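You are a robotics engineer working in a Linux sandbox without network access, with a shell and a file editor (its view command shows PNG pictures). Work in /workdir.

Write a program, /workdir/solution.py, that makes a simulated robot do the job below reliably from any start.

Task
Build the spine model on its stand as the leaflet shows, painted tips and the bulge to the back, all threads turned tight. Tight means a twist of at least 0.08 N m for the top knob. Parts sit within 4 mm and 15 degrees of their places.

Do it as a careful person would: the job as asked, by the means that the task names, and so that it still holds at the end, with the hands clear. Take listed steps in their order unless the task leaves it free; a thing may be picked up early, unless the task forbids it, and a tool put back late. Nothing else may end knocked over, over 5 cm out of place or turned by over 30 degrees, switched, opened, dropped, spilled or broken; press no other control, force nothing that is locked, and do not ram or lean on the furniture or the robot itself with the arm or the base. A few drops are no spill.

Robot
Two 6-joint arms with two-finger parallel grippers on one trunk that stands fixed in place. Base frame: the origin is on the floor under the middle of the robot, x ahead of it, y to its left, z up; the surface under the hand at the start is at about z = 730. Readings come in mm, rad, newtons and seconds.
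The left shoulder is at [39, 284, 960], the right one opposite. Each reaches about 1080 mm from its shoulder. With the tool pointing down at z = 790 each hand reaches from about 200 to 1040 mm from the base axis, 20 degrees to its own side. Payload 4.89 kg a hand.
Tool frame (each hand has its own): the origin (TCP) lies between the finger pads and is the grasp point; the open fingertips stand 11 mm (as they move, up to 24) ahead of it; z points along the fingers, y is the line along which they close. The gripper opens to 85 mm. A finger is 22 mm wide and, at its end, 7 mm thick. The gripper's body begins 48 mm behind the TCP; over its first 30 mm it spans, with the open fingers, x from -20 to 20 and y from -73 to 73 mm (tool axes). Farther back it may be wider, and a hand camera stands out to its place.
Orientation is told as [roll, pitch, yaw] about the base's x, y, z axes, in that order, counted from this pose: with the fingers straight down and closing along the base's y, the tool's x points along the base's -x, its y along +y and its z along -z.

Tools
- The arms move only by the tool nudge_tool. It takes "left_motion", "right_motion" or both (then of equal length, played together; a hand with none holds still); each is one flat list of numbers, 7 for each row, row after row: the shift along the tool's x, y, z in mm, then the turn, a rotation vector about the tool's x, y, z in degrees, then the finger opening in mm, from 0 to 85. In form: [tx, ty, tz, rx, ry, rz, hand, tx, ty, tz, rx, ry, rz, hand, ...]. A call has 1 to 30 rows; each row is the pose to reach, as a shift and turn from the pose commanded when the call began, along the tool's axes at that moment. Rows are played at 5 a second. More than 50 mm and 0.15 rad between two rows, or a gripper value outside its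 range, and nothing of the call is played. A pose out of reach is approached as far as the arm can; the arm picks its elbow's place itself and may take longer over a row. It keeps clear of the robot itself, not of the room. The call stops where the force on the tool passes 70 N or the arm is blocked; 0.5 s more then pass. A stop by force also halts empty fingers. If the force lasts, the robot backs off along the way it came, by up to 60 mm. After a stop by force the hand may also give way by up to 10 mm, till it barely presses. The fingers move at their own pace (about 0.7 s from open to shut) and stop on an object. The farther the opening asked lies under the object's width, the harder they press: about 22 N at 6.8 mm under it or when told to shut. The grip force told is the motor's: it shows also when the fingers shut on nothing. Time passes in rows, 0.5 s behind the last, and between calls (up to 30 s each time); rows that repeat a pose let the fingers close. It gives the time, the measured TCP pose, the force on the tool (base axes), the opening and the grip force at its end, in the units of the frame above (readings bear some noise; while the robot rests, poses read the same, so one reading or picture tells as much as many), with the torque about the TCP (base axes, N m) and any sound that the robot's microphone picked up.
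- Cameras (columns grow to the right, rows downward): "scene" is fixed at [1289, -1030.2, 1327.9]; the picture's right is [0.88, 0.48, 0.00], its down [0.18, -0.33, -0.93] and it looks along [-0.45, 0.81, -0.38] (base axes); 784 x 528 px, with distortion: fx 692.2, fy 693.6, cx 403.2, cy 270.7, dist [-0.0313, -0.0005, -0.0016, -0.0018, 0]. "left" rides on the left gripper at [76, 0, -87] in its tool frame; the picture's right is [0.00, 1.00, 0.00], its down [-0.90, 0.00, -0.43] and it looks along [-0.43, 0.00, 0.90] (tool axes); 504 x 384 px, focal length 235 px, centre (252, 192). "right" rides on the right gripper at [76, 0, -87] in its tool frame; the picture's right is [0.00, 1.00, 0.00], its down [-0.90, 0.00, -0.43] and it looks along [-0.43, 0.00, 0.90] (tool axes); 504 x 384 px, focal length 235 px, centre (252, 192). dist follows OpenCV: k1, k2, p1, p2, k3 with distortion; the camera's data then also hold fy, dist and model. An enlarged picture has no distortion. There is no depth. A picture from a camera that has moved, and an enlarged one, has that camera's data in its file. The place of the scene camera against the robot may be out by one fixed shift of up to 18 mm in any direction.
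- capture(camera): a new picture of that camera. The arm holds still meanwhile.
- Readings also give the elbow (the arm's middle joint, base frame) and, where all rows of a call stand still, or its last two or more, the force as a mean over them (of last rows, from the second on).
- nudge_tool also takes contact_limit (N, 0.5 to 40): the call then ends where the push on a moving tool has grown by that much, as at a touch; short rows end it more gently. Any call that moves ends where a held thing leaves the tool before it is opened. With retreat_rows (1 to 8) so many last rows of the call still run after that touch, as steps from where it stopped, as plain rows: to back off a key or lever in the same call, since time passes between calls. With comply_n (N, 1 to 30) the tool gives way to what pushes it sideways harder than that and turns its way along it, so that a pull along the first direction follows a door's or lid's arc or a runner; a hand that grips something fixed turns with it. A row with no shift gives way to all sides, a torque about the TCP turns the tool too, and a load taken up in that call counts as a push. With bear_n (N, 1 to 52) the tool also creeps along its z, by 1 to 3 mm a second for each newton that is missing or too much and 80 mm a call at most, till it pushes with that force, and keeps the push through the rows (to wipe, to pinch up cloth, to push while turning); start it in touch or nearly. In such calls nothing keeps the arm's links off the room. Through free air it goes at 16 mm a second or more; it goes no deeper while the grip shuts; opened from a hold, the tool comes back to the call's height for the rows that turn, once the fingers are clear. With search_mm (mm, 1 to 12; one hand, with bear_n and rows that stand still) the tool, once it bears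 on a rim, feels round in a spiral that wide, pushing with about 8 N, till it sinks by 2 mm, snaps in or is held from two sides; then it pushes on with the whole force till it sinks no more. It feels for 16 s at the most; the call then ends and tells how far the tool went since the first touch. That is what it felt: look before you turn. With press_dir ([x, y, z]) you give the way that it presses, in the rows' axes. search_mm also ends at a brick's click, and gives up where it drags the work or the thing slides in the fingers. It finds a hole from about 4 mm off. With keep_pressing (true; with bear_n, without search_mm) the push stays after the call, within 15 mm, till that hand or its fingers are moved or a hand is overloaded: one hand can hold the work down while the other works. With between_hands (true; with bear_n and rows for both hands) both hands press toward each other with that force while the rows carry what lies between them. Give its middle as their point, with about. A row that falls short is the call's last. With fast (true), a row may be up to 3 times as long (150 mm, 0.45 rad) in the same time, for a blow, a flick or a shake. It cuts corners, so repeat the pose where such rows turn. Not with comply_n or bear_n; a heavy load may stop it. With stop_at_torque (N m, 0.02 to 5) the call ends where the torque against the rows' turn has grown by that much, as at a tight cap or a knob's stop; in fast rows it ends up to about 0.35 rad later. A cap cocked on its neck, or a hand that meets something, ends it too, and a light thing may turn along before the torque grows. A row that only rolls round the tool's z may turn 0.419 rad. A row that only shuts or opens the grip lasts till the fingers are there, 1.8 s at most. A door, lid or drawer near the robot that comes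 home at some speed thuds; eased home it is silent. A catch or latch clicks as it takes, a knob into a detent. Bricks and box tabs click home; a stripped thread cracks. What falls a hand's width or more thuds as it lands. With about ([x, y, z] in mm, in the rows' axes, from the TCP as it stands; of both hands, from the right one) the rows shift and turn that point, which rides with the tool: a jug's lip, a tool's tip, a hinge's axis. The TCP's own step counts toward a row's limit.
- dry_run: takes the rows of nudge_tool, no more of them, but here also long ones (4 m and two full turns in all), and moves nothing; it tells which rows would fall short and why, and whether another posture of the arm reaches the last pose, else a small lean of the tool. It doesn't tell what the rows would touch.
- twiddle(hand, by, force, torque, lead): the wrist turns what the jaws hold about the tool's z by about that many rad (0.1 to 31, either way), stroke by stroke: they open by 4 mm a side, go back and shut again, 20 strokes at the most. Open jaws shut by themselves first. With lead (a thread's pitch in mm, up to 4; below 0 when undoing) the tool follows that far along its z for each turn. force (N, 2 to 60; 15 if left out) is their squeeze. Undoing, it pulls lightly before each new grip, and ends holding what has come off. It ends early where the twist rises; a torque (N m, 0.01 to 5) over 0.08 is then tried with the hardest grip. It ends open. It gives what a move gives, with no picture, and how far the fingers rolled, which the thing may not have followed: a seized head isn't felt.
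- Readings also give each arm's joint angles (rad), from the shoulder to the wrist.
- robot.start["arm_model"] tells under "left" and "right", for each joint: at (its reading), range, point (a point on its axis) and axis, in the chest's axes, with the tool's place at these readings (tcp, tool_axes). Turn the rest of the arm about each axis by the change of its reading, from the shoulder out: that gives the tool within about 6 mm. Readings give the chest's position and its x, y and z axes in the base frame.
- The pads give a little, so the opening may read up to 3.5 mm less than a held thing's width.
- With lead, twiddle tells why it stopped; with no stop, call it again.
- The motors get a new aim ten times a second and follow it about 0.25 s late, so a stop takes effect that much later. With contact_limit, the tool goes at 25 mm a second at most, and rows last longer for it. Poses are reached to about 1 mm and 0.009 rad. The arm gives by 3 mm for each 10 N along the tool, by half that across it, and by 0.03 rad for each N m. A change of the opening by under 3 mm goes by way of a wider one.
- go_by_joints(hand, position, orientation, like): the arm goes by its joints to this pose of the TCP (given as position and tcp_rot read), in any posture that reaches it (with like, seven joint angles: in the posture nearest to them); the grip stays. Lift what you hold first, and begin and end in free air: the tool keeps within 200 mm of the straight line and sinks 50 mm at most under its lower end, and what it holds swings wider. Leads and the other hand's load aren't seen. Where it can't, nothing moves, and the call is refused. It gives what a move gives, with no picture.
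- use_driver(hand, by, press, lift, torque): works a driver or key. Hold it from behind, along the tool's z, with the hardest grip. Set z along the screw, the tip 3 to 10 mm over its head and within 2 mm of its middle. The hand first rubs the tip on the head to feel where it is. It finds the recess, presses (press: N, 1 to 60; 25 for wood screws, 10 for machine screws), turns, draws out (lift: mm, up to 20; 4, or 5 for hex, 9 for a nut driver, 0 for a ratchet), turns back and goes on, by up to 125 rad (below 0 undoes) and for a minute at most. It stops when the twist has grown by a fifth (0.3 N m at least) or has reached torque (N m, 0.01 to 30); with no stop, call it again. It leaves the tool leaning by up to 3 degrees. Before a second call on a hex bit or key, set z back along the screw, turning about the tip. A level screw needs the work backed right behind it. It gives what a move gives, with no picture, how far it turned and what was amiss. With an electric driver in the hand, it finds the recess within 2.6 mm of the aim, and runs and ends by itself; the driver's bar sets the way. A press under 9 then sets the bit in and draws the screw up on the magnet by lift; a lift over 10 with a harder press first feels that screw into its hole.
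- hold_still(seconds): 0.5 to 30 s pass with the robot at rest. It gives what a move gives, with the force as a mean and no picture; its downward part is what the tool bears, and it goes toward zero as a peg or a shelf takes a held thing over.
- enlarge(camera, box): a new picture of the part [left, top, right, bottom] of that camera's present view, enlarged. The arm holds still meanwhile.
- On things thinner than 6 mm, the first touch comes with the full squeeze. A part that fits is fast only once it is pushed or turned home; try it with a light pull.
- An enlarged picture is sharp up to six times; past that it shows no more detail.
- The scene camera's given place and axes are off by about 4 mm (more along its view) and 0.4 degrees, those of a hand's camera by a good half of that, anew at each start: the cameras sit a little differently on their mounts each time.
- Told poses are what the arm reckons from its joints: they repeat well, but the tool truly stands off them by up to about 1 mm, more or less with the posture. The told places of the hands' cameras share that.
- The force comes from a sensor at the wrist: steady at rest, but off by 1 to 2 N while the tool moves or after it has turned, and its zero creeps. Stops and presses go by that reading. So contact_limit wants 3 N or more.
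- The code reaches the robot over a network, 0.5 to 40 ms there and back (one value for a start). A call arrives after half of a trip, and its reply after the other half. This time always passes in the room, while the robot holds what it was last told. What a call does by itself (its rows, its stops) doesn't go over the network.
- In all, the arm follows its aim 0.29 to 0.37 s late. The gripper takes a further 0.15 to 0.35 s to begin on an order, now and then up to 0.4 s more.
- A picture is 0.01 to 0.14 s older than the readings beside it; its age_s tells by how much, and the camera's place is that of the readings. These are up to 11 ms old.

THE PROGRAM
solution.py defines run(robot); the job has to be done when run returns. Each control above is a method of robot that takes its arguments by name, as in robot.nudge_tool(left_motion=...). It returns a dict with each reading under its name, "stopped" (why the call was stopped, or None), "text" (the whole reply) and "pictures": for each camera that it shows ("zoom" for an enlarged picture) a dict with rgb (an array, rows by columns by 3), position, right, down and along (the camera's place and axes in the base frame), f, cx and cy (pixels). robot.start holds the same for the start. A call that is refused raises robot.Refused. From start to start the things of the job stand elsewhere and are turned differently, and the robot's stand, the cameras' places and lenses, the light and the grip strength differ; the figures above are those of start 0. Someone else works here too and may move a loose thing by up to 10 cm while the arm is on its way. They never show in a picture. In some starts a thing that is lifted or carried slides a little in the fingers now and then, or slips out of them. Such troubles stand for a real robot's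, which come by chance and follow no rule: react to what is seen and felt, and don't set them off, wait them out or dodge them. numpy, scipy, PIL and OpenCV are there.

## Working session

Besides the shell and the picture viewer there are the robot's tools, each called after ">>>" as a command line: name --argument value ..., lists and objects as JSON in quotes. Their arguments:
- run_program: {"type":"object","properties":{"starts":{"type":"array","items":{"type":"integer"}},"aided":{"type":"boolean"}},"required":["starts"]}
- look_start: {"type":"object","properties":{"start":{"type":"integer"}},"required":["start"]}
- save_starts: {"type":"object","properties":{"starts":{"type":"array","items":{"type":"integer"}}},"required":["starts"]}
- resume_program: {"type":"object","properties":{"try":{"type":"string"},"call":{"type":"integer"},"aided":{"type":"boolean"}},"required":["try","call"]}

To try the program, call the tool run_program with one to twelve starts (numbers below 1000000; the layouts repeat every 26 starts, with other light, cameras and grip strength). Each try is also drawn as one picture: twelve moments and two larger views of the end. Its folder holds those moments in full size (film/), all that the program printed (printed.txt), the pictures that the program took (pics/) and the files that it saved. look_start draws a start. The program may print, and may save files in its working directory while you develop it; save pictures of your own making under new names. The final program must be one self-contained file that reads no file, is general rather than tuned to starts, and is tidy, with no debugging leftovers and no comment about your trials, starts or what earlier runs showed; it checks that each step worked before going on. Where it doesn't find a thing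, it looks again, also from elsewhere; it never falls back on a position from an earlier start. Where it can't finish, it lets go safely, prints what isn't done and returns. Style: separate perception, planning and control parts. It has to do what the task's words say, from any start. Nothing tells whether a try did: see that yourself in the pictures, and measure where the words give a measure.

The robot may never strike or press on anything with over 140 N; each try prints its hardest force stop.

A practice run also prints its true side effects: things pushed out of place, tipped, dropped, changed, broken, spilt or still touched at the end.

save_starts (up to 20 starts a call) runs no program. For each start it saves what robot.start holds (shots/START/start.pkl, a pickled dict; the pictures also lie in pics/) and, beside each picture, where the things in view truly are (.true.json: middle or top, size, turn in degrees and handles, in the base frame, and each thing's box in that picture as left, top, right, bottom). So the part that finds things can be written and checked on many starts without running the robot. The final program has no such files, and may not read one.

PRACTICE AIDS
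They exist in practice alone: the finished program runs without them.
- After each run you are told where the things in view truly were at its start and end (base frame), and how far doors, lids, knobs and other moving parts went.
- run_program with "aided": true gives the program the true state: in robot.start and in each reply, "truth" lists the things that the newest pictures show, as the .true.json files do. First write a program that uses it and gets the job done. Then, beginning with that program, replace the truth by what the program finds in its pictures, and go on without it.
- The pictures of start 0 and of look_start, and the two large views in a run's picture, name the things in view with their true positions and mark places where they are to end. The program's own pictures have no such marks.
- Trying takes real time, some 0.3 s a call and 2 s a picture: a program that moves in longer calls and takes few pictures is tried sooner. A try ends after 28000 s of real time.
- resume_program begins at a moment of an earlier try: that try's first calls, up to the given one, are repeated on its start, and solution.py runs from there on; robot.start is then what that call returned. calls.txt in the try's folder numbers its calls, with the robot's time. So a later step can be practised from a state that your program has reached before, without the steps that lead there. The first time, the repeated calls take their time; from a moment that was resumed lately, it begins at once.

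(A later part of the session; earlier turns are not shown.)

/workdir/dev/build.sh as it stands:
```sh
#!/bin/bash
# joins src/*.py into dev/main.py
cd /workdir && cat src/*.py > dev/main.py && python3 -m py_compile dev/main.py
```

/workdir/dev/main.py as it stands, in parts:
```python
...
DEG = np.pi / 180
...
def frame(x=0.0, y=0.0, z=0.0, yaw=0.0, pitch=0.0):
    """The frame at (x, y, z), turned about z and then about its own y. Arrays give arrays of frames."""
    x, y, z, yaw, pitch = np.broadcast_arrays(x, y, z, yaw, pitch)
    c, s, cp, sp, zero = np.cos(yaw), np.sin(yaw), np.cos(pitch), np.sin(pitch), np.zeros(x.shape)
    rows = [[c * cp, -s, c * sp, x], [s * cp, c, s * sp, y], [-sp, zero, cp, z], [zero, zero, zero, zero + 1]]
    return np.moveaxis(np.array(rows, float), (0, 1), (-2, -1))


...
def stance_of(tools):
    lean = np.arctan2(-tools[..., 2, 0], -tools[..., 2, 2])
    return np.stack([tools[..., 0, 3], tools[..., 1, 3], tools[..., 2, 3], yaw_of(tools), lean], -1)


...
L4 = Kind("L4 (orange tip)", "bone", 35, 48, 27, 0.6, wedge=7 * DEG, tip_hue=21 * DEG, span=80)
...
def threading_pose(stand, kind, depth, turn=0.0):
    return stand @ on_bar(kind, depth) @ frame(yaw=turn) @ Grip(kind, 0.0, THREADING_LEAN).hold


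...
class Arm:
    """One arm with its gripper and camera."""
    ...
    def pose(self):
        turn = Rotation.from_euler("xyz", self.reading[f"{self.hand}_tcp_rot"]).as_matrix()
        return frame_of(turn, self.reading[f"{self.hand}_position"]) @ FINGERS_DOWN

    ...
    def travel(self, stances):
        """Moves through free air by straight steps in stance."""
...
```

>>> run_program --starts '[5219,5201,5204,5208,5212,5216,5220]'

```text
start 5219: the program ran to its end; ended at 1473 s after 691 calls; force stops 0; side effects: none; picture: runs/047_start5219/film.png
truly, at the start (base frame, mm): large disc middle [969.0, 19.0, 735.0], turned 159.0 degrees; red marked vertebra middle [456.0, -46.0, 745.0], turned 0.0 degrees; bulging disc middle [816.0, 192.0, 735.0], turned -123.0 degrees; orange marked vertebra middle [319.0, -183.0, 745.0], turned -107.0 degrees; large disc middle [770.0, -23.0, 735.0], turned 173.0 degrees; yellow marked vertebra middle [664.0, -127.0, 744.0], turned 144.0 degrees; large disc middle [768.0, 65.0, 735.0], turned -116.0 degrees; green marked vertebra middle [341.0, 218.0, 744.0], turned -34.0 degrees; large disc middle [947.0, 168.0, 735.0], turned 8.0 degrees; teal marked vertebra middle [465.0, 142.0, 743.0], turned 39.0 degrees; small disc middle [663.0, 190.0, 734.0], turned 35.0 degrees; blue marked vertebra middle [451.0, -143.0, 742.0], turned 65.0 degrees; small disc middle [746.0, 144.0, 734.0], turned -122.0 degrees; purple marked vertebra middle [328.0, 0.0, 741.0], turned 157.0 degrees; small disc middle [879.0, -52.0, 734.0], turned -77.0 degrees; top knob middle [812.0, -96.0, 737.0], turned -97.0 degrees
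truly, at the end (base frame, mm): large disc middle [615.0, 34.0, 928.0], turned 180.0 degrees; red marked vertebra middle [615.0, 59.0, 844.0], turned 0.0 degrees; bulging disc middle [614.0, 37.0, 855.0], turned 0.0 degrees; orange marked vertebra middle [615.0, 55.0, 877.0], turned 0.0 degrees; large disc middle [616.0, 42.0, 819.0], turned -180.0 degrees; yellow marked vertebra middle [616.0, 55.0, 911.0], turned 0.0 degrees; large disc middle [616.0, 32.0, 892.0], turned 172.0 degrees; green marked vertebra middle [614.0, 58.0, 945.0], turned 0.0 degrees; large disc middle [615.0, 39.0, 964.0], turned 0.0 degrees; teal marked vertebra middle [614.0, 64.0, 977.0], turned 0.0 degrees; small disc middle [615.0, 47.0, 1057.0], turned -1.0 degrees; blue marked vertebra middle [616.0, 68.0, 1010.0], turned 0.0 degrees; small disc middle [614.0, 43.0, 997.0], turned -179.0 degrees; purple marked vertebra middle [615.0, 70.0, 1041.0], turned 0.0 degrees; small disc middle [615.0, 47.0, 1028.0], turned 0.0 degrees; top knob middle [615.0, 47.0, 1070.0], turned -117.0 degrees
Setback: a part slipped out of the right hand.
The knob is tight: it holds against 0.38 N m.
The spine model is built.

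start 5201: the program ran to its end; ended at 1412 s after 681 calls; force stops 0; side effects: none; picture: runs/047_start5201/film.png
truly, at the start (base frame, mm): large disc middle [736.0, -260.0, 735.0], turned -67.0 degrees; red marked vertebra middle [616.0, 126.0, 745.0], turned -179.0 degrees; bulging disc middle [902.0, -91.0, 735.0], turned 60.0 degrees; orange marked vertebra middle [461.0, 112.0, 745.0], turned 45.0 degrees; large disc middle [964.0, -224.0, 735.0], turned 156.0 degrees; yellow marked vertebra middle [594.0, -56.0, 744.0], turned 86.0 degrees; large disc middle [851.0, -144.0, 735.0], turned 167.0 degrees; green marked vertebra middle [809.0, 365.0, 744.0], turned -74.0 degrees; large disc middle [729.0, -116.0, 735.0], turned 144.0 degrees; teal marked vertebra middle [730.0, 277.0, 743.0], turned 150.0 degrees; small disc middle [800.0, -191.0, 734.0], turned -35.0 degrees; blue marked vertebra middle [526.0, 39.0, 742.0], turned -49.0 degrees; small disc middle [633.0, -169.0, 734.0], turned -132.0 degrees; purple marked vertebra middle [564.0, 241.0, 741.0], turned 155.0 degrees; small disc middle [951.0, -37.0, 734.0], turned 21.0 degrees; top knob middle [838.0, -73.0, 737.0], turned 125.0 degrees
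truly, at the end (base frame, mm): large disc middle [740.0, 11.0, 891.0], turned -47.0 degrees; red marked vertebra middle [759.0, 31.0, 844.0], turned -45.0 degrees; bulging disc middle [744.0, 16.0, 855.0], turned -47.0 degrees; orange marked vertebra middle [756.0, 28.0, 877.0], turned -45.0 degrees; large disc middle [744.0, 15.0, 964.0], turned 134.0 degrees; yellow marked vertebra middle [755.0, 29.0, 911.0], turned -41.0 degrees; large disc middle [742.0, 13.0, 928.0], turned 135.0 degrees; green marked vertebra middle [758.0, 31.0, 945.0], turned -43.0 degrees; large disc middle [748.0, 19.0, 819.0], turned 134.0 degrees; teal marked vertebra middle [762.0, 35.0, 977.0], turned -44.0 degrees; small disc middle [749.0, 19.0, 997.0], turned -45.0 degrees; blue marked vertebra middle [766.0, 37.0, 1010.0], turned -43.0 degrees; small disc middle [752.0, 22.0, 1028.0], turned 134.0 degrees; purple marked vertebra middle [767.0, 39.0, 1041.0], turned -41.0 degrees; small disc middle [752.0, 22.0, 1057.0], turned -45.0 degrees; top knob middle [751.0, 22.0, 1070.0], turned -178.0 degrees
Setback: the L4 (orange tip) did not go onto the bar.
Setback: a part slipped out of the left hand.
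The knob is tight: it holds against 0.34 N m.
The spine model is built.

start 5204: the program ran to its end; ended at 1287 s after 627 calls; force stops 0; side effects: none; picture: runs/047_start5204/film.png
truly, at the start (base frame, mm): large disc middle [746.0, -149.0, 735.0], turned -88.0 degrees; red marked vertebra middle [596.0, 111.0, 745.0], turned -133.0 degrees; bulging disc middle [952.0, -138.0, 735.0], turned 146.0 degrees; orange marked vertebra middle [472.0, 160.0, 745.0], turned -40.0 degrees; large disc middle [721.0, -233.0, 735.0], turned 165.0 degrees; yellow marked vertebra middle [601.0, -71.0, 744.0], turned -31.0 degrees; large disc middle [843.0, -74.0, 735.0], turned 174.0 degrees; green marked vertebra middle [715.0, 415.0, 744.0], turned -34.0 degrees; large disc middle [905.0, -45.0, 735.0], turned -64.0 degrees; teal marked vertebra middle [678.0, 183.0, 743.0], turned -128.0 degrees; small disc middle [824.0, -163.0, 734.0], turned 107.0 degrees; blue marked vertebra middle [493.0, 8.0, 742.0], turned -34.0 degrees; small disc middle [960.0, -1.0, 734.0], turned 100.0 degrees; purple marked vertebra middle [753.0, 262.0, 741.0], turned 56.0 degrees; small disc middle [917.0, 52.0, 734.0], turned -13.0 degrees; top knob middle [914.0, -181.0, 737.0], turned -4.0 degrees
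truly, at the end (base frame, mm): large disc middle [740.0, 11.0, 892.0], turned -45.0 degrees; red marked vertebra middle [760.0, 31.0, 844.0], turned -45.0 degrees; bulging disc middle [744.0, 15.0, 855.0], turned -45.0 degrees; orange marked vertebra middle [756.0, 28.0, 877.0], turned -44.0 degrees; large disc middle [741.0, 13.0, 928.0], turned 134.0 degrees; yellow marked vertebra middle [757.0, 27.0, 911.0], turned -45.0 degrees; large disc middle [745.0, 16.0, 964.0], turned 135.0 degrees; green marked vertebra middle [759.0, 31.0, 945.0], turned -43.0 degrees; large disc middle [748.0, 20.0, 819.0], turned -45.0 degrees; teal marked vertebra middle [763.0, 34.0, 977.0], turned -46.0 degrees; small disc middle [749.0, 20.0, 997.0], turned 135.0 degrees; blue marked vertebra middle [765.0, 37.0, 1010.0], turned -43.0 degrees; small disc middle [752.0, 23.0, 1057.0], turned -45.0 degrees; purple marked vertebra middle [768.0, 39.0, 1041.0], turned -45.0 degrees; small disc middle [751.0, 22.0, 1028.0], turned -45.0 degrees; top knob middle [751.0, 22.0, 1070.0], turned 66.0 degrees
Setback: the fingers did not close on the grey disc.
The knob is tight: it holds against 0.32 N m.
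The spine model is built.

start 5208: the program ran to its end; ended at 1337 s after 672 calls; force stops 0; side effects: none; picture: runs/047_start5208/film.png
truly, at the start (base frame, mm): large disc middle [861.0, -174.0, 735.0], turned 138.0 degrees; red marked vertebra middle [533.0, 38.0, 745.0], turned -45.0 degrees; bulging disc middle [798.0, -220.0, 735.0], turned 148.0 degrees; orange marked vertebra middle [385.0, 2.0, 745.0], turned 131.0 degrees; large disc middle [961.0, -253.0, 735.0], turned -161.0 degrees; yellow marked vertebra middle [495.0, -98.0, 744.0], turned 34.0 degrees; large disc middle [731.0, -263.0, 735.0], turned -170.0 degrees; green marked vertebra middle [688.0, 224.0, 744.0], turned -93.0 degrees; large disc middle [851.0, -265.0, 735.0], turned 114.0 degrees; teal marked vertebra middle [620.0, 136.0, 743.0], turned -44.0 degrees; small disc middle [651.0, -295.0, 734.0], turned 162.0 degrees; blue marked vertebra middle [609.0, -226.0, 742.0], turned 149.0 degrees; small disc middle [759.0, 69.0, 734.0], turned 42.0 degrees; purple marked vertebra middle [447.0, 113.0, 741.0], turned 10.0 degrees; small disc middle [845.0, 22.0, 734.0], turned 47.0 degrees; top knob middle [813.0, -133.0, 737.0], turned 41.0 degrees
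truly, at the end (base frame, mm): large disc middle [676.0, -52.0, 819.0], turned 135.0 degrees; red marked vertebra middle [688.0, -39.0, 844.0], turned -45.0 degrees; bulging disc middle [672.0, -55.0, 855.0], turned -46.0 degrees; orange marked vertebra middle [685.0, -43.0, 877.0], turned -45.0 degrees; large disc middle [669.0, -59.0, 891.0], turned -46.0 degrees; yellow marked vertebra middle [686.0, -43.0, 911.0], turned -46.0 degrees; large disc middle [670.0, -58.0, 928.0], turned 135.0 degrees; green marked vertebra middle [689.0, -40.0, 945.0], turned -46.0 degrees; large disc middle [673.0, -55.0, 964.0], turned 134.0 degrees; teal marked vertebra middle [692.0, -36.0, 977.0], turned -45.0 degrees; small disc middle [677.0, -51.0, 997.0], turned 127.0 degrees; blue marked vertebra middle [695.0, -33.0, 1010.0], turned -45.0 degrees; small disc middle [680.0, -48.0, 1057.0], turned 135.0 degrees; purple marked vertebra middle [696.0, -31.0, 1041.0], turned -46.0 degrees; small disc middle [679.0, -49.0, 1028.0], turned 137.0 degrees; top knob middle [680.0, -48.0, 1070.0], turned 96.0 degrees
Setback: a part slipped out of the right hand.
Setback: the fingers did not close on the pink disc.
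Setback: a part slipped out of the right hand.
Setback: a part slipped out of the left hand.
The knob is tight: it holds against 0.28 N m.
The spine model is built.

start 5212: the program ran to its end; ended at 1380 s after 731 calls; force stops 0; side effects: none; picture: runs/047_start5212/film.png
truly, at the start (base frame, mm): large disc middle [930.0, -87.0, 735.0], turned 20.0 degrees; red marked vertebra middle [560.0, 68.0, 745.0], turned -56.0 degrees; bulging disc middle [861.0, -38.0, 735.0], turned -161.0 degrees; orange marked vertebra middle [400.0, 78.0, 745.0], turned -60.0 degrees; large disc middle [855.0, -246.0, 735.0], turned -42.0 degrees; yellow marked vertebra middle [584.0, -80.0, 744.0], turned -47.0 degrees; large disc middle [711.0, -220.0, 735.0], turned 7.0 degrees; green marked vertebra middle [770.0, 192.0, 744.0], turned -63.0 degrees; large disc middle [1013.0, -157.0, 735.0], turned 94.0 degrees; teal marked vertebra middle [631.0, 159.0, 743.0], turned -149.0 degrees; small disc middle [756.0, -267.0, 734.0], turned 55.0 degrees; blue marked vertebra middle [468.0, -22.0, 742.0], turned -25.0 degrees; small disc middle [812.0, -174.0, 734.0], turned 106.0 degrees; purple marked vertebra middle [512.0, 189.0, 741.0], turned 116.0 degrees; small disc middle [624.0, -203.0, 734.0], turned -157.0 degrees; top knob middle [863.0, -130.0, 737.0], turned -2.0 degrees
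truly, at the end (base frame, mm): large disc middle [705.0, -23.0, 928.0], turned -48.0 degrees; red marked vertebra middle [724.0, -4.0, 844.0], turned -45.0 degrees; bulging disc middle [709.0, -20.0, 855.0], turned -46.0 degrees; orange marked vertebra middle [720.0, -6.0, 877.0], turned -43.0 degrees; large disc middle [704.0, -23.0, 892.0], turned -48.0 degrees; yellow marked vertebra middle [721.0, -8.0, 911.0], turned -47.0 degrees; large disc middle [712.0, -16.0, 819.0], turned -45.0 degrees; green marked vertebra middle [724.0, -5.0, 945.0], turned -46.0 degrees; large disc middle [709.0, -19.0, 964.0], turned 133.0 degrees; teal marked vertebra middle [727.0, -3.0, 977.0], turned -47.0 degrees; small disc middle [715.0, -14.0, 1028.0], turned 133.0 degrees; blue marked vertebra middle [731.0, 1.0, 1010.0], turned -46.0 degrees; small disc middle [713.0, -16.0, 997.0], turned 133.0 degrees; purple marked vertebra middle [733.0, 2.0, 1041.0], turned -48.0 degrees; small disc middle [716.0, -13.0, 1057.0], turned 128.0 degrees; top knob middle [715.0, -13.0, 1070.0], turned 56.0 degrees
Setback: a part slipped out of the left hand.
Setback: the fingers did not close on the knob.
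The knob is tight: it holds against 0.38 N m.
The spine model is built.

start 5216: the program ran to its end; ended at 1362 s after 651 calls; force stops 0; side effects: none; picture: runs/047_start5216/film.png
truly, at the start (base frame, mm): large disc middle [786.0, -154.0, 735.0], turned 95.0 degrees; red marked vertebra middle [463.0, -38.0, 745.0], turned 74.0 degrees; bulging disc middle [911.0, 31.0, 735.0], turned 157.0 degrees; orange marked vertebra middle [338.0, -136.0, 745.0], turned -4.0 degrees; large disc middle [733.0, -34.0, 735.0], turned 96.0 degrees; yellow marked vertebra middle [670.0, -133.0, 744.0], turned 94.0 degrees; large disc middle [746.0, 134.0, 735.0], turned -160.0 degrees; green marked vertebra middle [336.0, 164.0, 744.0], turned 1.0 degrees; large disc middle [673.0, 183.0, 735.0], turned -171.0 degrees; teal marked vertebra middle [455.0, 112.0, 743.0], turned 156.0 degrees; small disc middle [989.0, -7.0, 734.0], turned 157.0 degrees; blue marked vertebra middle [532.0, -150.0, 742.0], turned -101.0 degrees; small disc middle [569.0, 177.0, 734.0], turned 152.0 degrees; purple marked vertebra middle [340.0, 62.0, 741.0], turned -9.0 degrees; small disc middle [851.0, 183.0, 734.0], turned -157.0 degrees; top knob middle [802.0, -34.0, 737.0], turned 156.0 degrees
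truly, at the end (base frame, mm): large disc middle [614.0, 32.0, 928.0], turned -180.0 degrees; red marked vertebra middle [614.0, 59.0, 844.0], turned 0.0 degrees; bulging disc middle [615.0, 37.0, 855.0], turned 1.0 degrees; orange marked vertebra middle [615.0, 54.0, 877.0], turned 0.0 degrees; large disc middle [614.0, 31.0, 891.0], turned -180.0 degrees; yellow marked vertebra middle [614.0, 55.0, 911.0], turned 0.0 degrees; large disc middle [615.0, 42.0, 819.0], turned -178.0 degrees; green marked vertebra middle [614.0, 58.0, 945.0], turned 1.0 degrees; large disc middle [615.0, 37.0, 964.0], turned 180.0 degrees; teal marked vertebra middle [615.0, 64.0, 977.0], turned 0.0 degrees; small disc middle [614.0, 47.0, 1057.0], turned 0.0 degrees; blue marked vertebra middle [615.0, 68.0, 1010.0], turned -1.0 degrees; small disc middle [614.0, 43.0, 997.0], turned -180.0 degrees; purple marked vertebra middle [614.0, 70.0, 1041.0], turned 1.0 degrees; small disc middle [614.0, 46.0, 1028.0], turned -179.0 degrees; top knob middle [615.0, 47.0, 1070.0], turned 154.0 degrees
The knob is tight: it holds against 0.44 N m.
The spine model is built.

start 5220: the program ran to its end; ended at 653 s after 445 calls; force stops 0; side effects: sp l4 on the floor; picture: runs/047_start5220/film.png
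truly, at the start (base frame, mm): large disc middle [670.0, -88.0, 735.0], turned 81.0 degrees; red marked vertebra middle [475.0, 20.0, 745.0], turned 3.0 degrees; bulging disc middle [926.0, 162.0, 735.0], turned 89.0 degrees; orange marked vertebra middle [333.0, -97.0, 745.0], turned -10.0 degrees; large disc middle [763.0, -80.0, 735.0], turned 95.0 degrees; yellow marked vertebra middle [587.0, -94.0, 744.0], turned 0.0 degrees; large disc middle [629.0, -176.0, 735.0], turned -91.0 degrees; green marked vertebra middle [371.0, 227.0, 744.0], turned -161.0 degrees; large disc middle [759.0, 58.0, 735.0], turned -81.0 degrees; teal marked vertebra middle [450.0, 118.0, 743.0], turned 0.0 degrees; small disc middle [765.0, -14.0, 734.0], turned 87.0 degrees; blue marked vertebra middle [458.0, -107.0, 742.0], turned -145.0 degrees; small disc middle [815.0, -101.0, 734.0], turned -90.0 degrees; purple marked vertebra middle [317.0, 13.0, 741.0], turned 33.0 degrees; small disc middle [748.0, -154.0, 734.0], turned 141.0 degrees; top knob middle [940.0, 94.0, 737.0], turned 35.0 degrees
truly, at the end (base frame, mm): large disc middle [670.0, -88.0, 735.0], turned 81.0 degrees; red marked vertebra middle [616.0, 59.0, 844.0], turned 1.0 degrees; bulging disc middle [615.0, 38.0, 855.0], turned 7.0 degrees; large disc middle [614.0, 43.0, 819.0], turned 180.0 degrees; yellow marked vertebra middle [587.0, -94.0, 744.0], turned 0.0 degrees; large disc middle [629.0, -176.0, 735.0], turned -91.0 degrees; green marked vertebra middle [371.0, 227.0, 744.0], turned -161.0 degrees; large disc middle [759.0, 58.0, 735.0], turned -81.0 degrees; teal marked vertebra middle [450.0, 118.0, 743.0], turned 0.0 degrees; small disc middle [765.0, -14.0, 734.0], turned 87.0 degrees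; blue marked vertebra middle [458.0, -107.0, 742.0], turned -145.0 degrees; small disc middle [815.0, -101.0, 734.0], turned -90.0 degrees; purple marked vertebra middle [317.0, 13.0, 741.0], turned 33.0 degrees; small disc middle [748.0, -154.0, 734.0], turned 141.0 degrees; top knob middle [940.0, 94.0, 737.0], turned 35.0 degrees
Setback: the fingers met something on their way to the L5 (red tip).
Setback: a part slipped out of the right hand.
Not finished: the L4 (orange tip) is nowhere to be seen. Still to do: L4 (orange tip), blue disc, L3 (yellow tip), blue disc, L2 (green tip), blue disc, L1 (teal tip), grey disc, T12 (blue tip), grey disc, T11 (purple tip), grey disc, knob.
```

```bash
cd /workdir; dev/cl 047_start5220; dev/cl 047_start5220 180 225; ls runs/047_start5220/film; ls runs/047_start5220/pics | grep png | tail -n +58 | head -30 | tr '\n' ' '
```

```text
93@82 96@86 99@90 102@96 135@167 143@179 146@184 151@192 168@235 185@274 207@327 222@356 227@365 233@374 236@379 239@385 242@390 245@395 248@401 251@405 254@410 258@418 262@426 265@430 268@434 271@437 275@443 278@449 282@458 286@464 290@475 293@479 298@488 302@495 306@503 310@509 314@515 317@520 321@528 324@532 327@537 330@544 333@549 337@556 340@563 343@569 346@576 351@591 356@599 360@604 365@614 367@615 369@616 370@616 371@616 372@616 373@616 375@618 377@620 379@621 380@621 381@621 382@621 383@621 385@622 387@624 389@625 390@625 391@625 392@625 393@625 395@627 397@628 399@629 400@630 401@630 402@630 403@630 406@635 408@636 410@637 411@637 412@637 413@637 414@637 416@639 418@640 420@642 421@642 422@642 423@642 424@642 426@643 428@644 430@646 431@646 432@646 433@646 434@646 436@648 438@649 440@650 441@650 442@650 443@650 444@650
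180:1.6 181:5.2 182:6.6 183:3.2 184:1.5 185:0.0* 186:2.4 187:1.6 188:0.9 189:3.0 190:1.2 191:1.6 192:3.6 193:1.2 194:1.0 195:6.8 196:4.0 197:3.8 198:4.0 199:2.0 200:1.6 201:1.7 202:1.3 203:1.6 204:5.0 205:3.9 206:0.8 207:0.0* 208:2.4 209:0.8 210:3.1 211:1.4 212:1.6 213:1.8 214:1.1 215:2.8 216:2.2 217:1.3 218:1.6 219:3.9 220:3.9 221:1.4 222:0.1* 223:3.2 224:1.0 225:3.0
00_0s.png
01_22s.png
02_45s.png
03_101s.png
04_125s.png
05_160s.png
06_219s.png
07_273s.png
08_342s.png
09_429s.png
10_536s.png
11_653s.png
094_zoom.png 095_zoom.png 096_zoom.png 097_zoom.png 102_zoom.png 105_zoom.png 109_zoom.png 113_zoom.png 155_zoom.png 164_zoom.png 168_zoom.png 173_zoom.png 194_zoom.png 214_zoom.png 239_zoom.png 255_zoom.png 261_zoom.png 267_zoom.png 270_zoom.png 274_zoom.png 277_zoom.png 280_zoom.png 283_zoom.png 287_zoom.png 290_zoom.png 294_zoom.png 298_zoom.png 302_zoom.png 305_zoom.png 308_zoom.png 
```

View /workdir/runs/047_start5220/film.png

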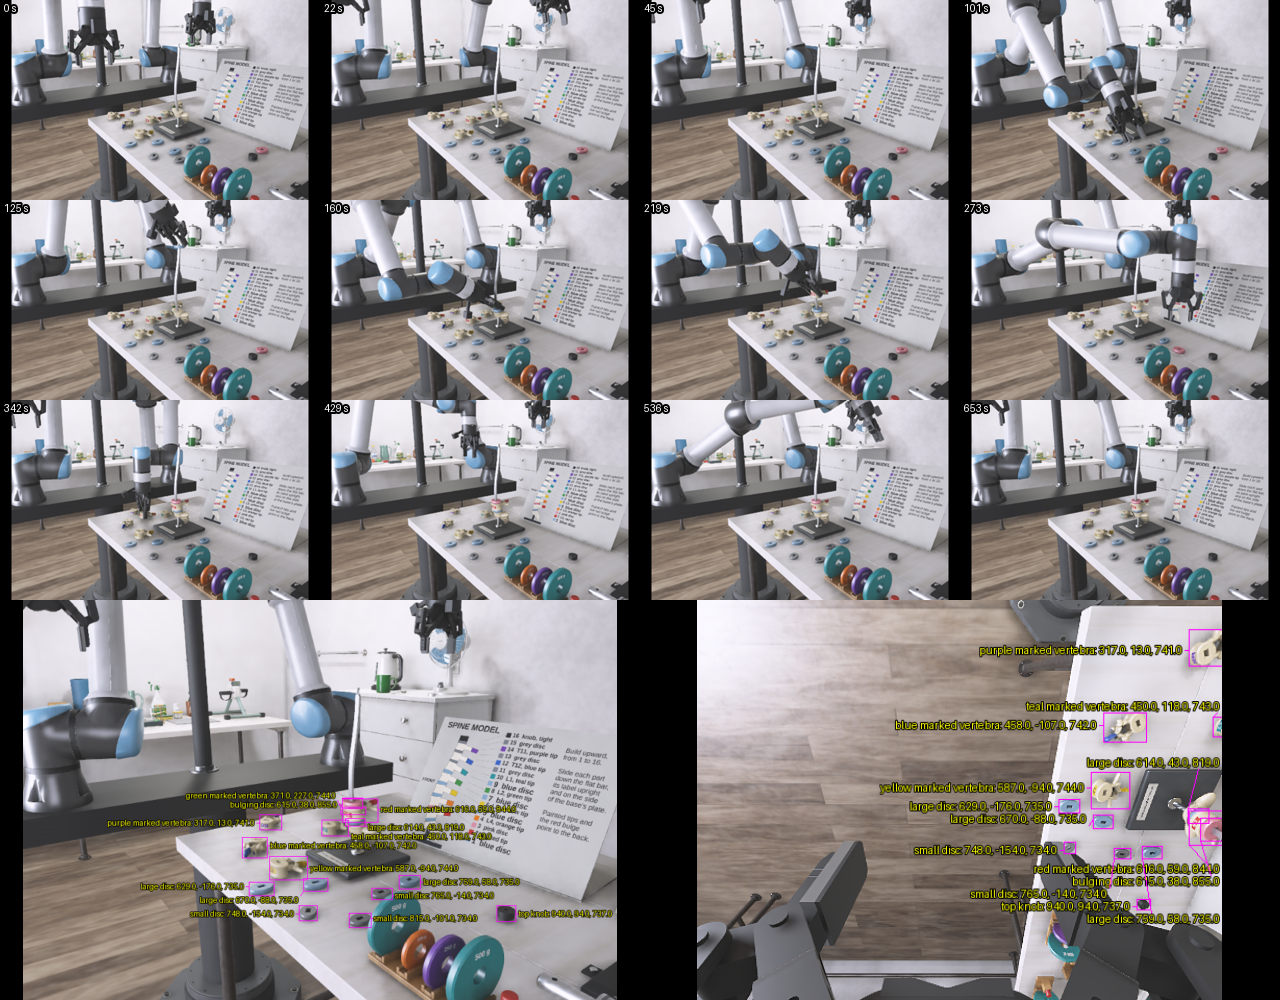

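```bash
cd /workdir && dev/cl 047_start5220 220 236; cat dev/x_peek.py; cat > solution.py <<'EOF'
import cv2
def run(robot):
    print(robot.start['text'][:1500])
    for c in ('scene','right'):
        robot.capture(camera=c)
EOF
```

```text
220:3.9 221:1.4 222:0.1* 223:3.2 224:1.0 225:3.0 226:1.2 227:0.0* 228:1.8 229:2.3 230:1.4 231:2.4 232:1.2 233:0.0* 234:4.4 235:0.8 236:0.0*
import numpy as np
from main import *
np.set_printoptions(precision=2,suppress=True,linewidth=170)
def run(robot):
    print(robot.start.get('stopped'),robot.start.get('heard'))
    for h in HANDS:
        a=Arm(robot,h)
        print(a.hand,a.width,stance_of(a.pose)/[1,1,1,DEG,DEG],a.force,robot.start[h+'_moment'],robot.start[h+'_grip_force'])
```

>>> resume_program --try "047_start5220" --call 229

```text
start 5220: the program ran to its end; ended at 369 s after 2 calls; force stops 0; side effects: sp l4 on the floor; picture: runs/048_start5220/film.png
truly, at the start (base frame, mm): large disc middle [670.0, -88.0, 735.0], turned 81.0 degrees; red marked vertebra middle [475.0, 20.0, 745.0], turned 3.0 degrees; bulging disc middle [926.0, 162.0, 735.0], turned 89.0 degrees; orange marked vertebra middle [333.0, -97.0, 745.0], turned -10.0 degrees; large disc middle [763.0, -80.0, 735.0], turned 95.0 degrees; yellow marked vertebra middle [587.0, -94.0, 744.0], turned 0.0 degrees; large disc middle [629.0, -176.0, 735.0], turned -91.0 degrees; green marked vertebra middle [371.0, 227.0, 744.0], turned -161.0 degrees; large disc middle [759.0, 58.0, 735.0], turned -81.0 degrees; teal marked vertebra middle [450.0, 118.0, 743.0], turned 0.0 degrees; small disc middle [765.0, -14.0, 734.0], turned 87.0 degrees; blue marked vertebra middle [458.0, -107.0, 742.0], turned -145.0 degrees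; small disc middle [815.0, -101.0, 734.0], turned -90.0 degrees; purple marked vertebra middle [317.0, 13.0, 741.0], turned 33.0 degrees; small disc middle [748.0, -154.0, 734.0], turned 141.0 degrees; top knob middle [940.0, 94.0, 737.0], turned 35.0 degrees
truly, at the end (base frame, mm): large disc middle [670.0, -88.0, 735.0], turned 81.0 degrees; red marked vertebra middle [616.0, 59.0, 844.0], turned 1.0 degrees; bulging disc middle [615.0, 38.0, 855.0], turned 7.0 degrees; large disc middle [614.0, 43.0, 819.0], turned 180.0 degrees; yellow marked vertebra middle [587.0, -94.0, 744.0], turned 0.0 degrees; large disc middle [629.0, -176.0, 735.0], turned -91.0 degrees; green marked vertebra middle [371.0, 227.0, 744.0], turned -161.0 degrees; large disc middle [759.0, 58.0, 735.0], turned -81.0 degrees; teal marked vertebra middle [450.0, 118.0, 743.0], turned 0.0 degrees; small disc middle [765.0, -14.0, 734.0], turned 87.0 degrees; blue marked vertebra middle [458.0, -107.0, 742.0], turned -145.0 degrees; small disc middle [815.0, -101.0, 734.0], turned -90.0 degrees; purple marked vertebra middle [317.0, 13.0, 741.0], turned 33.0 degrees; small disc middle [748.0, -154.0, 734.0], turned 141.0 degrees; top knob middle [940.0, 94.0, 737.0], turned 35.0 degrees; spine model stand middle [615.0, 50.0, 902.0], turned 0.0 degrees
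t: 369.0
left_position: [448.5, 429.4, 1149.8]
left_tcp_rot: [-0.004, -0.002, 0.005]
left_force: [1.5, 1.3, 3.3]
left_moment: [-0.15, 0.23, -0.01]
left_gripper_width: 61.6
left_grip_force: 0.1
left_joint angles: [-0.379, -0.304, 0.0, 1.808, 1.504, 1.567, -0.375]
left_elbow: [-55.0, 366.0, 1365.9]
right_position: [478.3, 15.9, 944.3]
right_tcp_rot: [-0.003, -0.721, 1.492]
right_force: [1.3, -0.5, -0.5]
right_moment: [0.12, 0.16, 0.14]
right_gripper_width: 38.0
right_grip_force: 0.1
right_joint angles: [0.323, 0.243, 0.0, 2.121, 2.697, 0.92, -1.054]
right_elbow: [154.9, -381.3, 1372.9]
right joints allow a turn about the tool's z of: [4.014, -1.92]
chest position: [0.0, 0.0, 959.9]
chest axes: [[1.0, 0.0, -0.0001], [0.0, 1.0, 0.0], [0.0001, 0.0, 1.0]]
heard: thud
stopped in row 8 (right hand): the held thing left the tool; the commanded pose is now the measured one
```

```bash
cd /workdir && cat dev/x_drop.py | head -40; grep -l "slipped" runs/*/log.txt | tr '\n' ' '; for f in $(grep -l "slipped" runs/*/log.txt); do echo == $f; grep -B2 -A7 "slipped" $f | grep -E "left the|saw" | cut -c1-260; done | head -70
```

```text
import sys; sys.path.insert(0,'/workdir/dev')
from harness import *
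def run(robot):
    R,b=restore(robot,'015_start2/state88.pkl')
    for arm in b.arms.values():
        b.fly(arm, raised(arm.aim, SURVEY_Z - arm.aim[2, 3])); b.fly(arm, parked(arm.hand))
    rng=np.random.default_rng(1); sc=b.scene; out=[]
    todo=sorted(sc.loose,key=lambda p:not p.kind.is_vertebra)
    for part in todo:
        try:
            picks=[p for h in HANDS for p in possible_picks(sc,part,h,[g for g in shifting_grips(part.kind) if abs(np.sin(g.turn))<.1 or part.kind is KNOB])]
            if not picks: print('no pick',brief(part)); continue
            pick=min(picks,key=lambda p:abs(p.grip.lean-THREADING_LEAN)+effort(p)*.1+(p.grip.turn>1)*.3)
            arm=b.arms[pick.hand]
            t0=R.capture(camera='scene')['truth']
            b.take(pick)
            goal=frame(*point_in(sc.stand),yaw_of(sc.stand))@frame(z=22)@Grip(part.kind,0,pick.grip.lean).hold
            route=Space(arm.hand,sc.obstacles(),pick.grip.spheres(True)).route(arm.aim,goal,lambda p:sc.inside_table(p)>30)
            st=np.concatenate([np.linspace(a,c,int(max(np.linalg.norm(c[:3]-a[:3])/30,np.linalg.norm(c[3:]-a[3:])/.115))+2)[1:] for a,c in zip(route,route[1:])])
            k=int(len(st)*rng.uniform(.3,.9))
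            arm.play(tool_frame(st[:k])); arm.take_stock(); at=arm.pose[:3,3].copy()
            arm.set_fingers(pick.grip.width+3); b.held=None
            arm.set_fingers(WIDE_OPEN)
            R.hold_still(seconds=2)
            b.go(arm,parked(arm.hand))
            t1=R.capture(camera='scene')['truth']
            out.append((part.kind.name,part.pose,at,t0,t1))
        except Setback as e: print(e)
    pics=[]
    for arm in b.arms.values():
        for x,y,lean in STATIONS:
            b.fly(arm,tool_frame([x,SIDE[arm.hand]*y,SURVEY_Z,0,lean*DEG]))
            for box in TILES:
                d=arm.shoot(box); pics.append((d,camera_of(d)@arm.camera_error))
        b.fly(arm,parked(arm.hand))
    truth=R.capture(camera='scene')['truth']
    pickle.dump((out,pics,truth),open('drops.pkl','wb'))
runs/015_start0/log.txt runs/015_start1/log.txt runs/015_start14/log.txt runs/015_start3/log.txt runs/019_start0/log.txt runs/019_start1/log.txt runs/019_start3/log.txt runs/022_start1/log.txt runs/024_start1/log.txt runs/025_start11/log.txt runs/025_start14/log.txt runs/025_start16/log.txt runs/028_start1022/log.txt == runs/015_start0/log.txt
       853 nudge r 6 {} [752.8, 18.1, 1122.8] [0.2, -0.4, -0.6] [0.09, 0.02, 0.01] 17.0 stopped in row 6 (right hand): the held thing left the tool; the commanded pose is now the measured one 
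== runs/015_start1/log.txt
       292 nudge r 4 {} [920.2, -190.3, 775.9] [0.7, 0.0, 0.0] [0.01, 0.08, 0.01] 22.1 stopped in row 4 (right hand): the held thing left the tool; the commanded pose is now the measured one 
== runs/015_start14/log.txt
== runs/015_start3/log.txt
== runs/019_start0/log.txt
       352 nudge l 8 {} [750.3, 246.2, 805.3] [1.0, 0.3, 0.1] [-0.02, 0.09, -0.04] 32.6 stopped in row 2 (left hand): the held thing left the tool; the commanded pose is now the measured one 
       367 nudge l 14 {} [737.5, 190.9, 948.5] [0.2, 1.0, -2.2] [-0.12, -0.15, -0.11] 32.6 stopped in row 9 (left hand): the held thing left the tool; the commanded pose is now the measured one 
    saw ['grey disc [838.8 147.9 730. ] 156 0.45', 'L1 (teal tip) [718.2 224.  730. ] -50 0.54']
== runs/019_start1/log.txt
       298 nudge l 8 {} [778.7, 357.8, 803.8] [0.1, 0.0, -0.2] [0.03, 0.0, 0.02] 33.5 stopped in row 1 (left hand): the held thing left the tool; the commanded pose is now the measured one 
       422 nudge l 14 {} [670.7, -94.0, 944.3] [-0.8, -0.7, 0.4] [0.05, -0.07, 0.11] 27.3 stopped in row 8 (left hand): the held thing left the tool; the commanded pose is now the measured one 
    saw ['grey disc [ 639.9 -149.   730. ] 93 0.52']
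== runs/019_start3/log.txt
       147 nudge r 6 {} [919.0, -264.7, 803.9] [-0.4, 0.5, -0.5] [-0.07, -0.06, 0.01] 35.3 stopped in row 1 (right hand): the held thing left the tool; the commanded pose is now the measured one 
== runs/022_start1/log.txt
    saw ['L3 (yellow tip) [614.6 -57.6 730. ] 179 0.55', 'T12 (blue tip) [503.5  16.3 730. ] 53 0.58', 'L4 (orange tip) [477.   94.8 730. ] 136 0.57', 'knob [613.4 -95.5 743.5] -177 0.64']
== runs/024_start1/log.txt
       228 nudge r 5 {} [531.3, 25.1, 805.5] [-0.3, -0.3, -0.6] [0.07, -0.06, -0.03] 30.4 stopped in row 5 (right hand): the held thing left the tool; the commanded pose is now the measured one 
    saw ['L3 (yellow tip) [614.5 -58.  730. ] 178 0.50', 'T12 (blue tip) [534.7  29.6 730. ] 50 0.57', 'L4 (orange tip) [476.8  94.6 730. ] 135 0.55']
       342 nudge l 2 {} [828.3, 442.9, 794.5] [-0.4, -0.1, -0.3] [-0.02, -0.06, 0.05] 0.0 stopped in row 2 (left hand): the held thing left the tool; the commanded pose is now the measured one 
== runs/025_start11/log.txt
       341 nudge r 5 {} [1058.6, -212.5, 785.1] [0.2, -0.5, -1.3] [0.04, -0.07, 0.03] 30.3 stopped in row 5 (right hand): the held thing left the tool; the commanded pose is now the measured one 
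== runs/025_start14/log.txt
    saw ['L1 (teal tip) [430.  101.8 730. ] 89 0.50', 'L2 (green tip) [313.5 237.5 730. ] -63 0.57']
       465 nudge r 5 {} [393.2, -133.1, 805.2] [0.1, -0.1, -0.5] [0.06, 0.01, -0.03] 30.4 stopped in row 5 (right hand): the held thing left the tool; the commanded pose is now the measured one 
    saw ['T11 (purple tip) [266.4 -37.6 730. ] 67 0.56', 'T12 (blue tip) [ 392.5 -129.5  730. ] 106 0.58']
       619 nudge l 2 {} [393.3, -123.2, 800.1] [-0.3, 0.0, -0.1] [0.0, -0.04, 0.0] 30.4 stopped in row 2 (left hand): the held thing left the tool; the commanded pose is now the measured one 
    saw ['T12 (blue tip) [ 429.  -147.5  730. ] 148 0.55']
== runs/025_start16/log.txt
       475 nudge l 13 {} [490.9, 64.2, 957.2] [1.0, 0.8, -0.4] [-0.08, 0.11, 0.08] 27.3 stopped in row 8 (left hand): the held thing left the tool; the commanded pose is now the measured one 
    saw ['grey disc [449.1  87.6 730. ] 57 0.49', 'T11 (purple tip) [334.9  37.3 730. ] 79 0.51']
       506 nudge r 5 {} [334.3, 31.7, 805.1] [0.4, -0.7, -0.7] [0.12, 0.04, 0.05] 28.1 stopped in row 5 (right hand): the held thing left the tool; the commanded pose is now the measured one 
    saw ['T11 (purple tip) [335.2  37.5 730. ] 83 0.57']
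== runs/028_start1022/log.txt
       319 nudge r 12 {} [956.4, -252.0, 806.6] [-0.2, 0.7, 0.3] [-0.1, 0.0, -0.03] 22.3 stopped in row 3 (right hand): the held thing left the tool; the commanded pose is now the measured one 
    saw ['blue disc [ 960.4 -252.4  730. ] 113 0.54']
       386 nudge r 30 {} [641.1, -219.2, 803.3] [1.6, 1.3, 0.6] [-0.17, 0.28, 0.06] 30.2 stopped in row 10 (right hand): the held thing left the tool; the commanded pose is now the measured one 
    saw ['T12 (blue tip) [ 614.6 -211.   730. ] -142 0.55']
```

```bash
cd /workdir && ls runs/048_start5220/film runs/048_start5220/pics | tail -30; python3 -c "
import cv2,numpy as np
a=[cv2.imread('runs/047_start5220/pics/%s_zoom.png'%n) for n in ('255','261','267','270')]
a=[cv2.resize(x,(int(x.shape[1]*400/x.shape[0]),400)) for x in a]
cv2.imwrite('view/slip5220.png',np.hstack(a))"
```

```text
runs/048_start5220/film:
00_0s.png
01_16s.png
02_40s.png
03_89s.png
04_107s.png
05_125s.png
06_160s.png
07_194s.png
08_231s.png
09_273s.png
10_342s.png
11_369s.png

runs/048_start5220/pics:
265_scene.json
265_scene.png
266_right.json
266_right.png
```

View /workdir/view/slip5220.png

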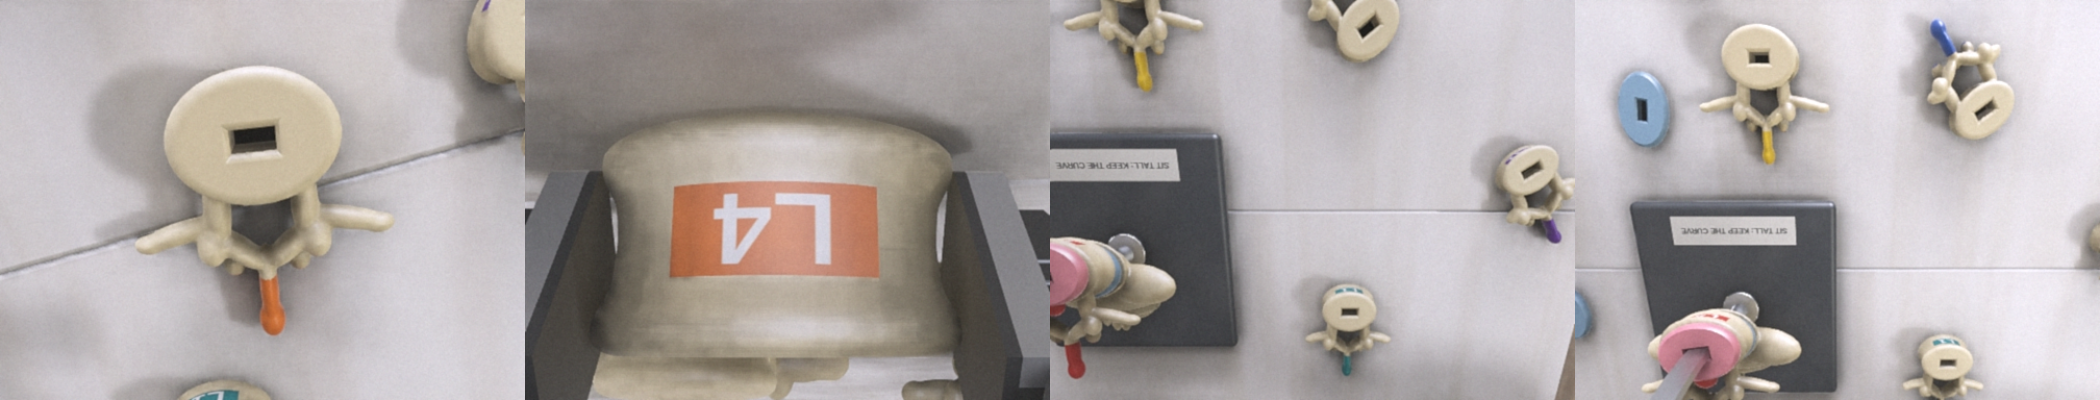

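```bash
cd /workdir && bash dev/build.sh && cp dev/main.py solution.py && cmp solution.py dev/final_v5.py && echo restored; ls runs | tail -3; ls runs/039_start3018 runs/040_start3018; cat runs/039_start3018/printed.txt runs/040_start3018/printed.txt | cut -c1-250
```

```text
restored
047_start5219
047_start5220
048_start5220
runs/039_start3018:
calls.txt
film
film.png
pics
printed.txt
solution.py

runs/040_start3018:
calls.txt
film
film.png
pics
printed.txt
solution.py
None None
left 45.1 [ 703.5   -73.4  1098.5    50.99   39.82] [-0.6 -0.2 -1. ] [0.08, -0.12, -0.04] 17.6
right 85.0 [ 450.5  -429.3  1149.5     0.23    0.4 ] [ 0.3 -0.3 -0.2] [0.07, 0.06, -0.02] 0.2
None None
left 45.1 [ 746.4    17.6  1121.     45.39   40.11] [ 0.2 -0.4 -0.7] [0.07, -0.04, 0.03] 17.6
right 85.0 [ 450.5  -429.3  1149.5     0.23    0.4 ] [ 0.  -0.2 -0.2] [0.03, 0.02, 0.01] 0.2
```

View /workdir/runs/048_start5220/pics/265_scene.png

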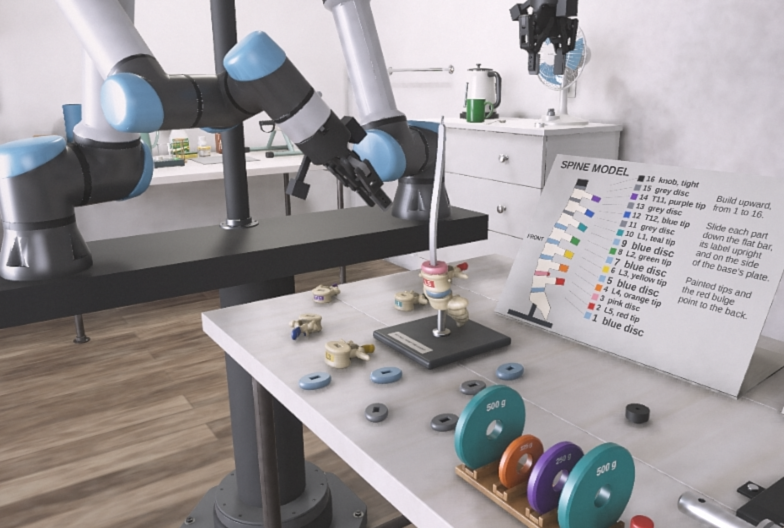

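```bash
cd /workdir && cat > dev/x_slip.py <<'EOF'
import sys; sys.path.insert(0,'/workdir/dev')
from harness import *
def run(robot):
    L=open('/workdir/dev/queue.txt').read().split();sq=float(L[0]);open('/workdir/dev/queue.txt','w').write(' '.join(L[1:]))
    arm=Arm.__new__(Arm);arm.robot,arm.hand,arm.reading=robot,'right',robot.start;arm.aim=arm.pose
    print('squeeze',sq,stance_of(arm.pose)/[1,1,1,DEG,DEG],arm.width,robot.start['right_grip_force'])
    arm.opening,arm.is_holding=48-sq,True
    try: arm.travel(stance_of(np.array([arm.aim,threading_pose(frame(615,47,1074,90*DEG),L4,-22)])))
    except Setback as e: print(e)
    print(arm.pose[:3,3],arm.width,arm.reading['stopped'],arm.reading.get('heard'))
    r=robot.capture(camera='scene');print([t for t in r.get('truth',[]) if 'orange' in str(t)])
    print(robot.hold_still(seconds=2).get('heard'))
EOF
echo "10 7 5 3" > dev/queue.txt; cp dev/x_slip.py solution.py
```

```text
(no output)
```

>>> resume_program --try "047_start5220" --call 228 --aided true

```text
start 5220: the program ran to its end; ended at 371 s after 3 calls; force stops 0; side effects: none; picture: runs/049_start5220/film.png
truly, at the start (base frame, mm): large disc middle [670.0, -88.0, 735.0], turned 81.0 degrees; red marked vertebra middle [475.0, 20.0, 745.0], turned 3.0 degrees; bulging disc middle [926.0, 162.0, 735.0], turned 89.0 degrees; orange marked vertebra middle [333.0, -97.0, 745.0], turned -10.0 degrees; large disc middle [763.0, -80.0, 735.0], turned 95.0 degrees; yellow marked vertebra middle [587.0, -94.0, 744.0], turned 0.0 degrees; large disc middle [629.0, -176.0, 735.0], turned -91.0 degrees; green marked vertebra middle [371.0, 227.0, 744.0], turned -161.0 degrees; large disc middle [759.0, 58.0, 735.0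], turned -81.0 degrees; teal marked vertebra middle [450.0, 118.0, 743.0], turned 0.0 degrees; small disc middle [765.0, -14.0, 734.0], turned 87.0 degrees; blue marked vertebra middle [458.0, -107.0, 742.0], turned -145.0 degrees; small disc middle [815.0, -101.0, 734.0], turned -90.0 degrees; purple marked vertebra middle [317.0, 13.0, 741.0], turned 33.0 degrees; small disc middle [748.0, -154.0, 734.0], turned 141.0 degrees; top knob middle [940.0, 94.0, 737.0], turned 35.0 degrees
truly, at the end (base frame, mm): large disc middle [670.0, -88.0, 735.0], turned 81.0 degrees; red marked vertebra middle [616.0, 59.0, 844.0], turned 1.0 degrees; bulging disc middle [615.0, 38.0, 855.0], turned 7.0 degrees; orange marked vertebra middle [463.0, -37.0, 769.0], turned 52.0 degrees; large disc middle [614.0, 43.0, 819.0], turned 180.0 degrees; yellow marked vertebra middle [587.0, -94.0, 744.0], turned 0.0 degrees; large disc middle [629.0, -176.0, 735.0], turned -91.0 degrees; green marked vertebra middle [371.0, 227.0, 744.0], turned -161.0 degrees; large disc middle [759.0, 58.0, 735.0], turned -81.0 degrees; teal marked vertebra middle [450.0, 118.0, 743.0], turned 0.0 degrees; small disc middle [765.0, -14.0, 734.0], turned 87.0 degrees; blue marked vertebra middle [457.0, -111.0, 742.0], turned -140.0 degrees; small disc middle [815.0, -101.0, 734.0], turned -90.0 degrees; purple marked vertebra middle [317.0, 13.0, 741.0], turned 33.0 degrees; small disc middle [748.0, -154.0, 734.0], turned 141.0 degrees; top knob middle [940.0, 94.0, 737.0], turned 35.0 degrees
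squeeze 10.0 [411.    -4.9  804.    81.05  39.99] 48.1 24.3
a part slipped out of the right hand
[498.   13.6 938.1] 38.0 stopped in row 8 (right hand): the held thing left the tool; the commanded pose is now the measured one None
[{'name': 'orange marked vertebra', 'centre': [464.0, -35.0, 769.0], 'size': [80.0, 81.0, 29.0], 'yaw': 52.0, 'tilt': 93, 'foot_top_z': [721.0, 817.0]}]
None
```

```bash
cd /workdir && sed -i 's/frame(615,47,1074,90\*DEG)/frame(615-12*len(L),47+3*len(L),1074,90*DEG)/' dev/x_slip.py && cp dev/x_slip.py solution.py && echo "10 10 10 5 5 5" > dev/queue.txt
```

```text
(no output)
```

>>> resume_program --try "047_start5220" --call 228 --aided true

```text
start 5220: the program ran to its end; ended at 371 s after 3 calls; force stops 0; side effects: none; picture: runs/050_start5220/film.png
truly, at the start (base frame, mm): large disc middle [670.0, -88.0, 735.0], turned 81.0 degrees; red marked vertebra middle [475.0, 20.0, 745.0], turned 3.0 degrees; bulging disc middle [926.0, 162.0, 735.0], turned 89.0 degrees; orange marked vertebra middle [333.0, -97.0, 745.0], turned -10.0 degrees; large disc middle [763.0, -80.0, 735.0], turned 95.0 degrees; yellow marked vertebra middle [587.0, -94.0, 744.0], turned 0.0 degrees; large disc middle [629.0, -176.0, 735.0], turned -91.0 degrees; green marked vertebra middle [371.0, 227.0, 744.0], turned -161.0 degrees; large disc middle [759.0, 58.0, 735.0], turned -81.0 degrees; teal marked vertebra middle [450.0, 118.0, 743.0], turned 0.0 degrees; small disc middle [765.0, -14.0, 734.0], turned 87.0 degrees; blue marked vertebra middle [458.0, -107.0, 742.0], turned -145.0 degrees; small disc middle [815.0, -101.0, 734.0], turned -90.0 degrees; purple marked vertebra middle [317.0, 13.0, 741.0],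 turned 33.0 degrees; small disc middle [748.0, -154.0, 734.0], turned 141.0 degrees; top knob middle [940.0, 94.0, 737.0], turned 35.0 degrees
truly, at the end (base frame, mm): large disc middle [670.0, -88.0, 735.0], turned 81.0 degrees; red marked vertebra middle [616.0, 59.0, 844.0], turned 1.0 degrees; bulging disc middle [615.0, 38.0, 855.0], turned 7.0 degrees; orange marked vertebra middle [306.0, -89.0, 740.0], turned -148.0 degrees; large disc middle [614.0, 43.0, 819.0], turned 180.0 degrees; yellow marked vertebra middle [587.0, -94.0, 744.0], turned 0.0 degrees; large disc middle [629.0, -176.0, 735.0], turned -91.0 degrees; green marked vertebra middle [371.0, 227.0, 744.0], turned -161.0 degrees; large disc middle [759.0, 58.0, 735.0], turned -81.0 degrees; teal marked vertebra middle [450.0, 118.0, 743.0], turned 0.0 degrees; small disc middle [765.0, -14.0, 734.0], turned 87.0 degrees; blue marked vertebra middle [458.0, -107.0, 742.0], turned -145.0 degrees; small disc middle [815.0, -101.0, 734.0], turned -90.0 degrees; purple marked vertebra middle [317.0, 13.0, 741.0], turned 33.0 degrees; small disc middle [748.0, -154.0, 734.0], turned 141.0 degrees; top knob middle [940.0, 94.0, 737.0], turned 35.0 degrees
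squeeze 10.0 [411.    -4.9  804.    81.05  39.99] 48.1 24.3
a part slipped out of the right hand
[471.7  24.4 950. ] 38.0 stopped in row 8 (right hand): the held thing left the tool; the commanded pose is now the measured one None
[{'name': 'orange marked vertebra', 'centre': [306.0, -89.0, 740.0], 'size': [80.0, 81.0, 29.0], 'yaw': -148.0, 'tilt': 173, 'foot_top_z': [720.0, 759.0]}]
None
```

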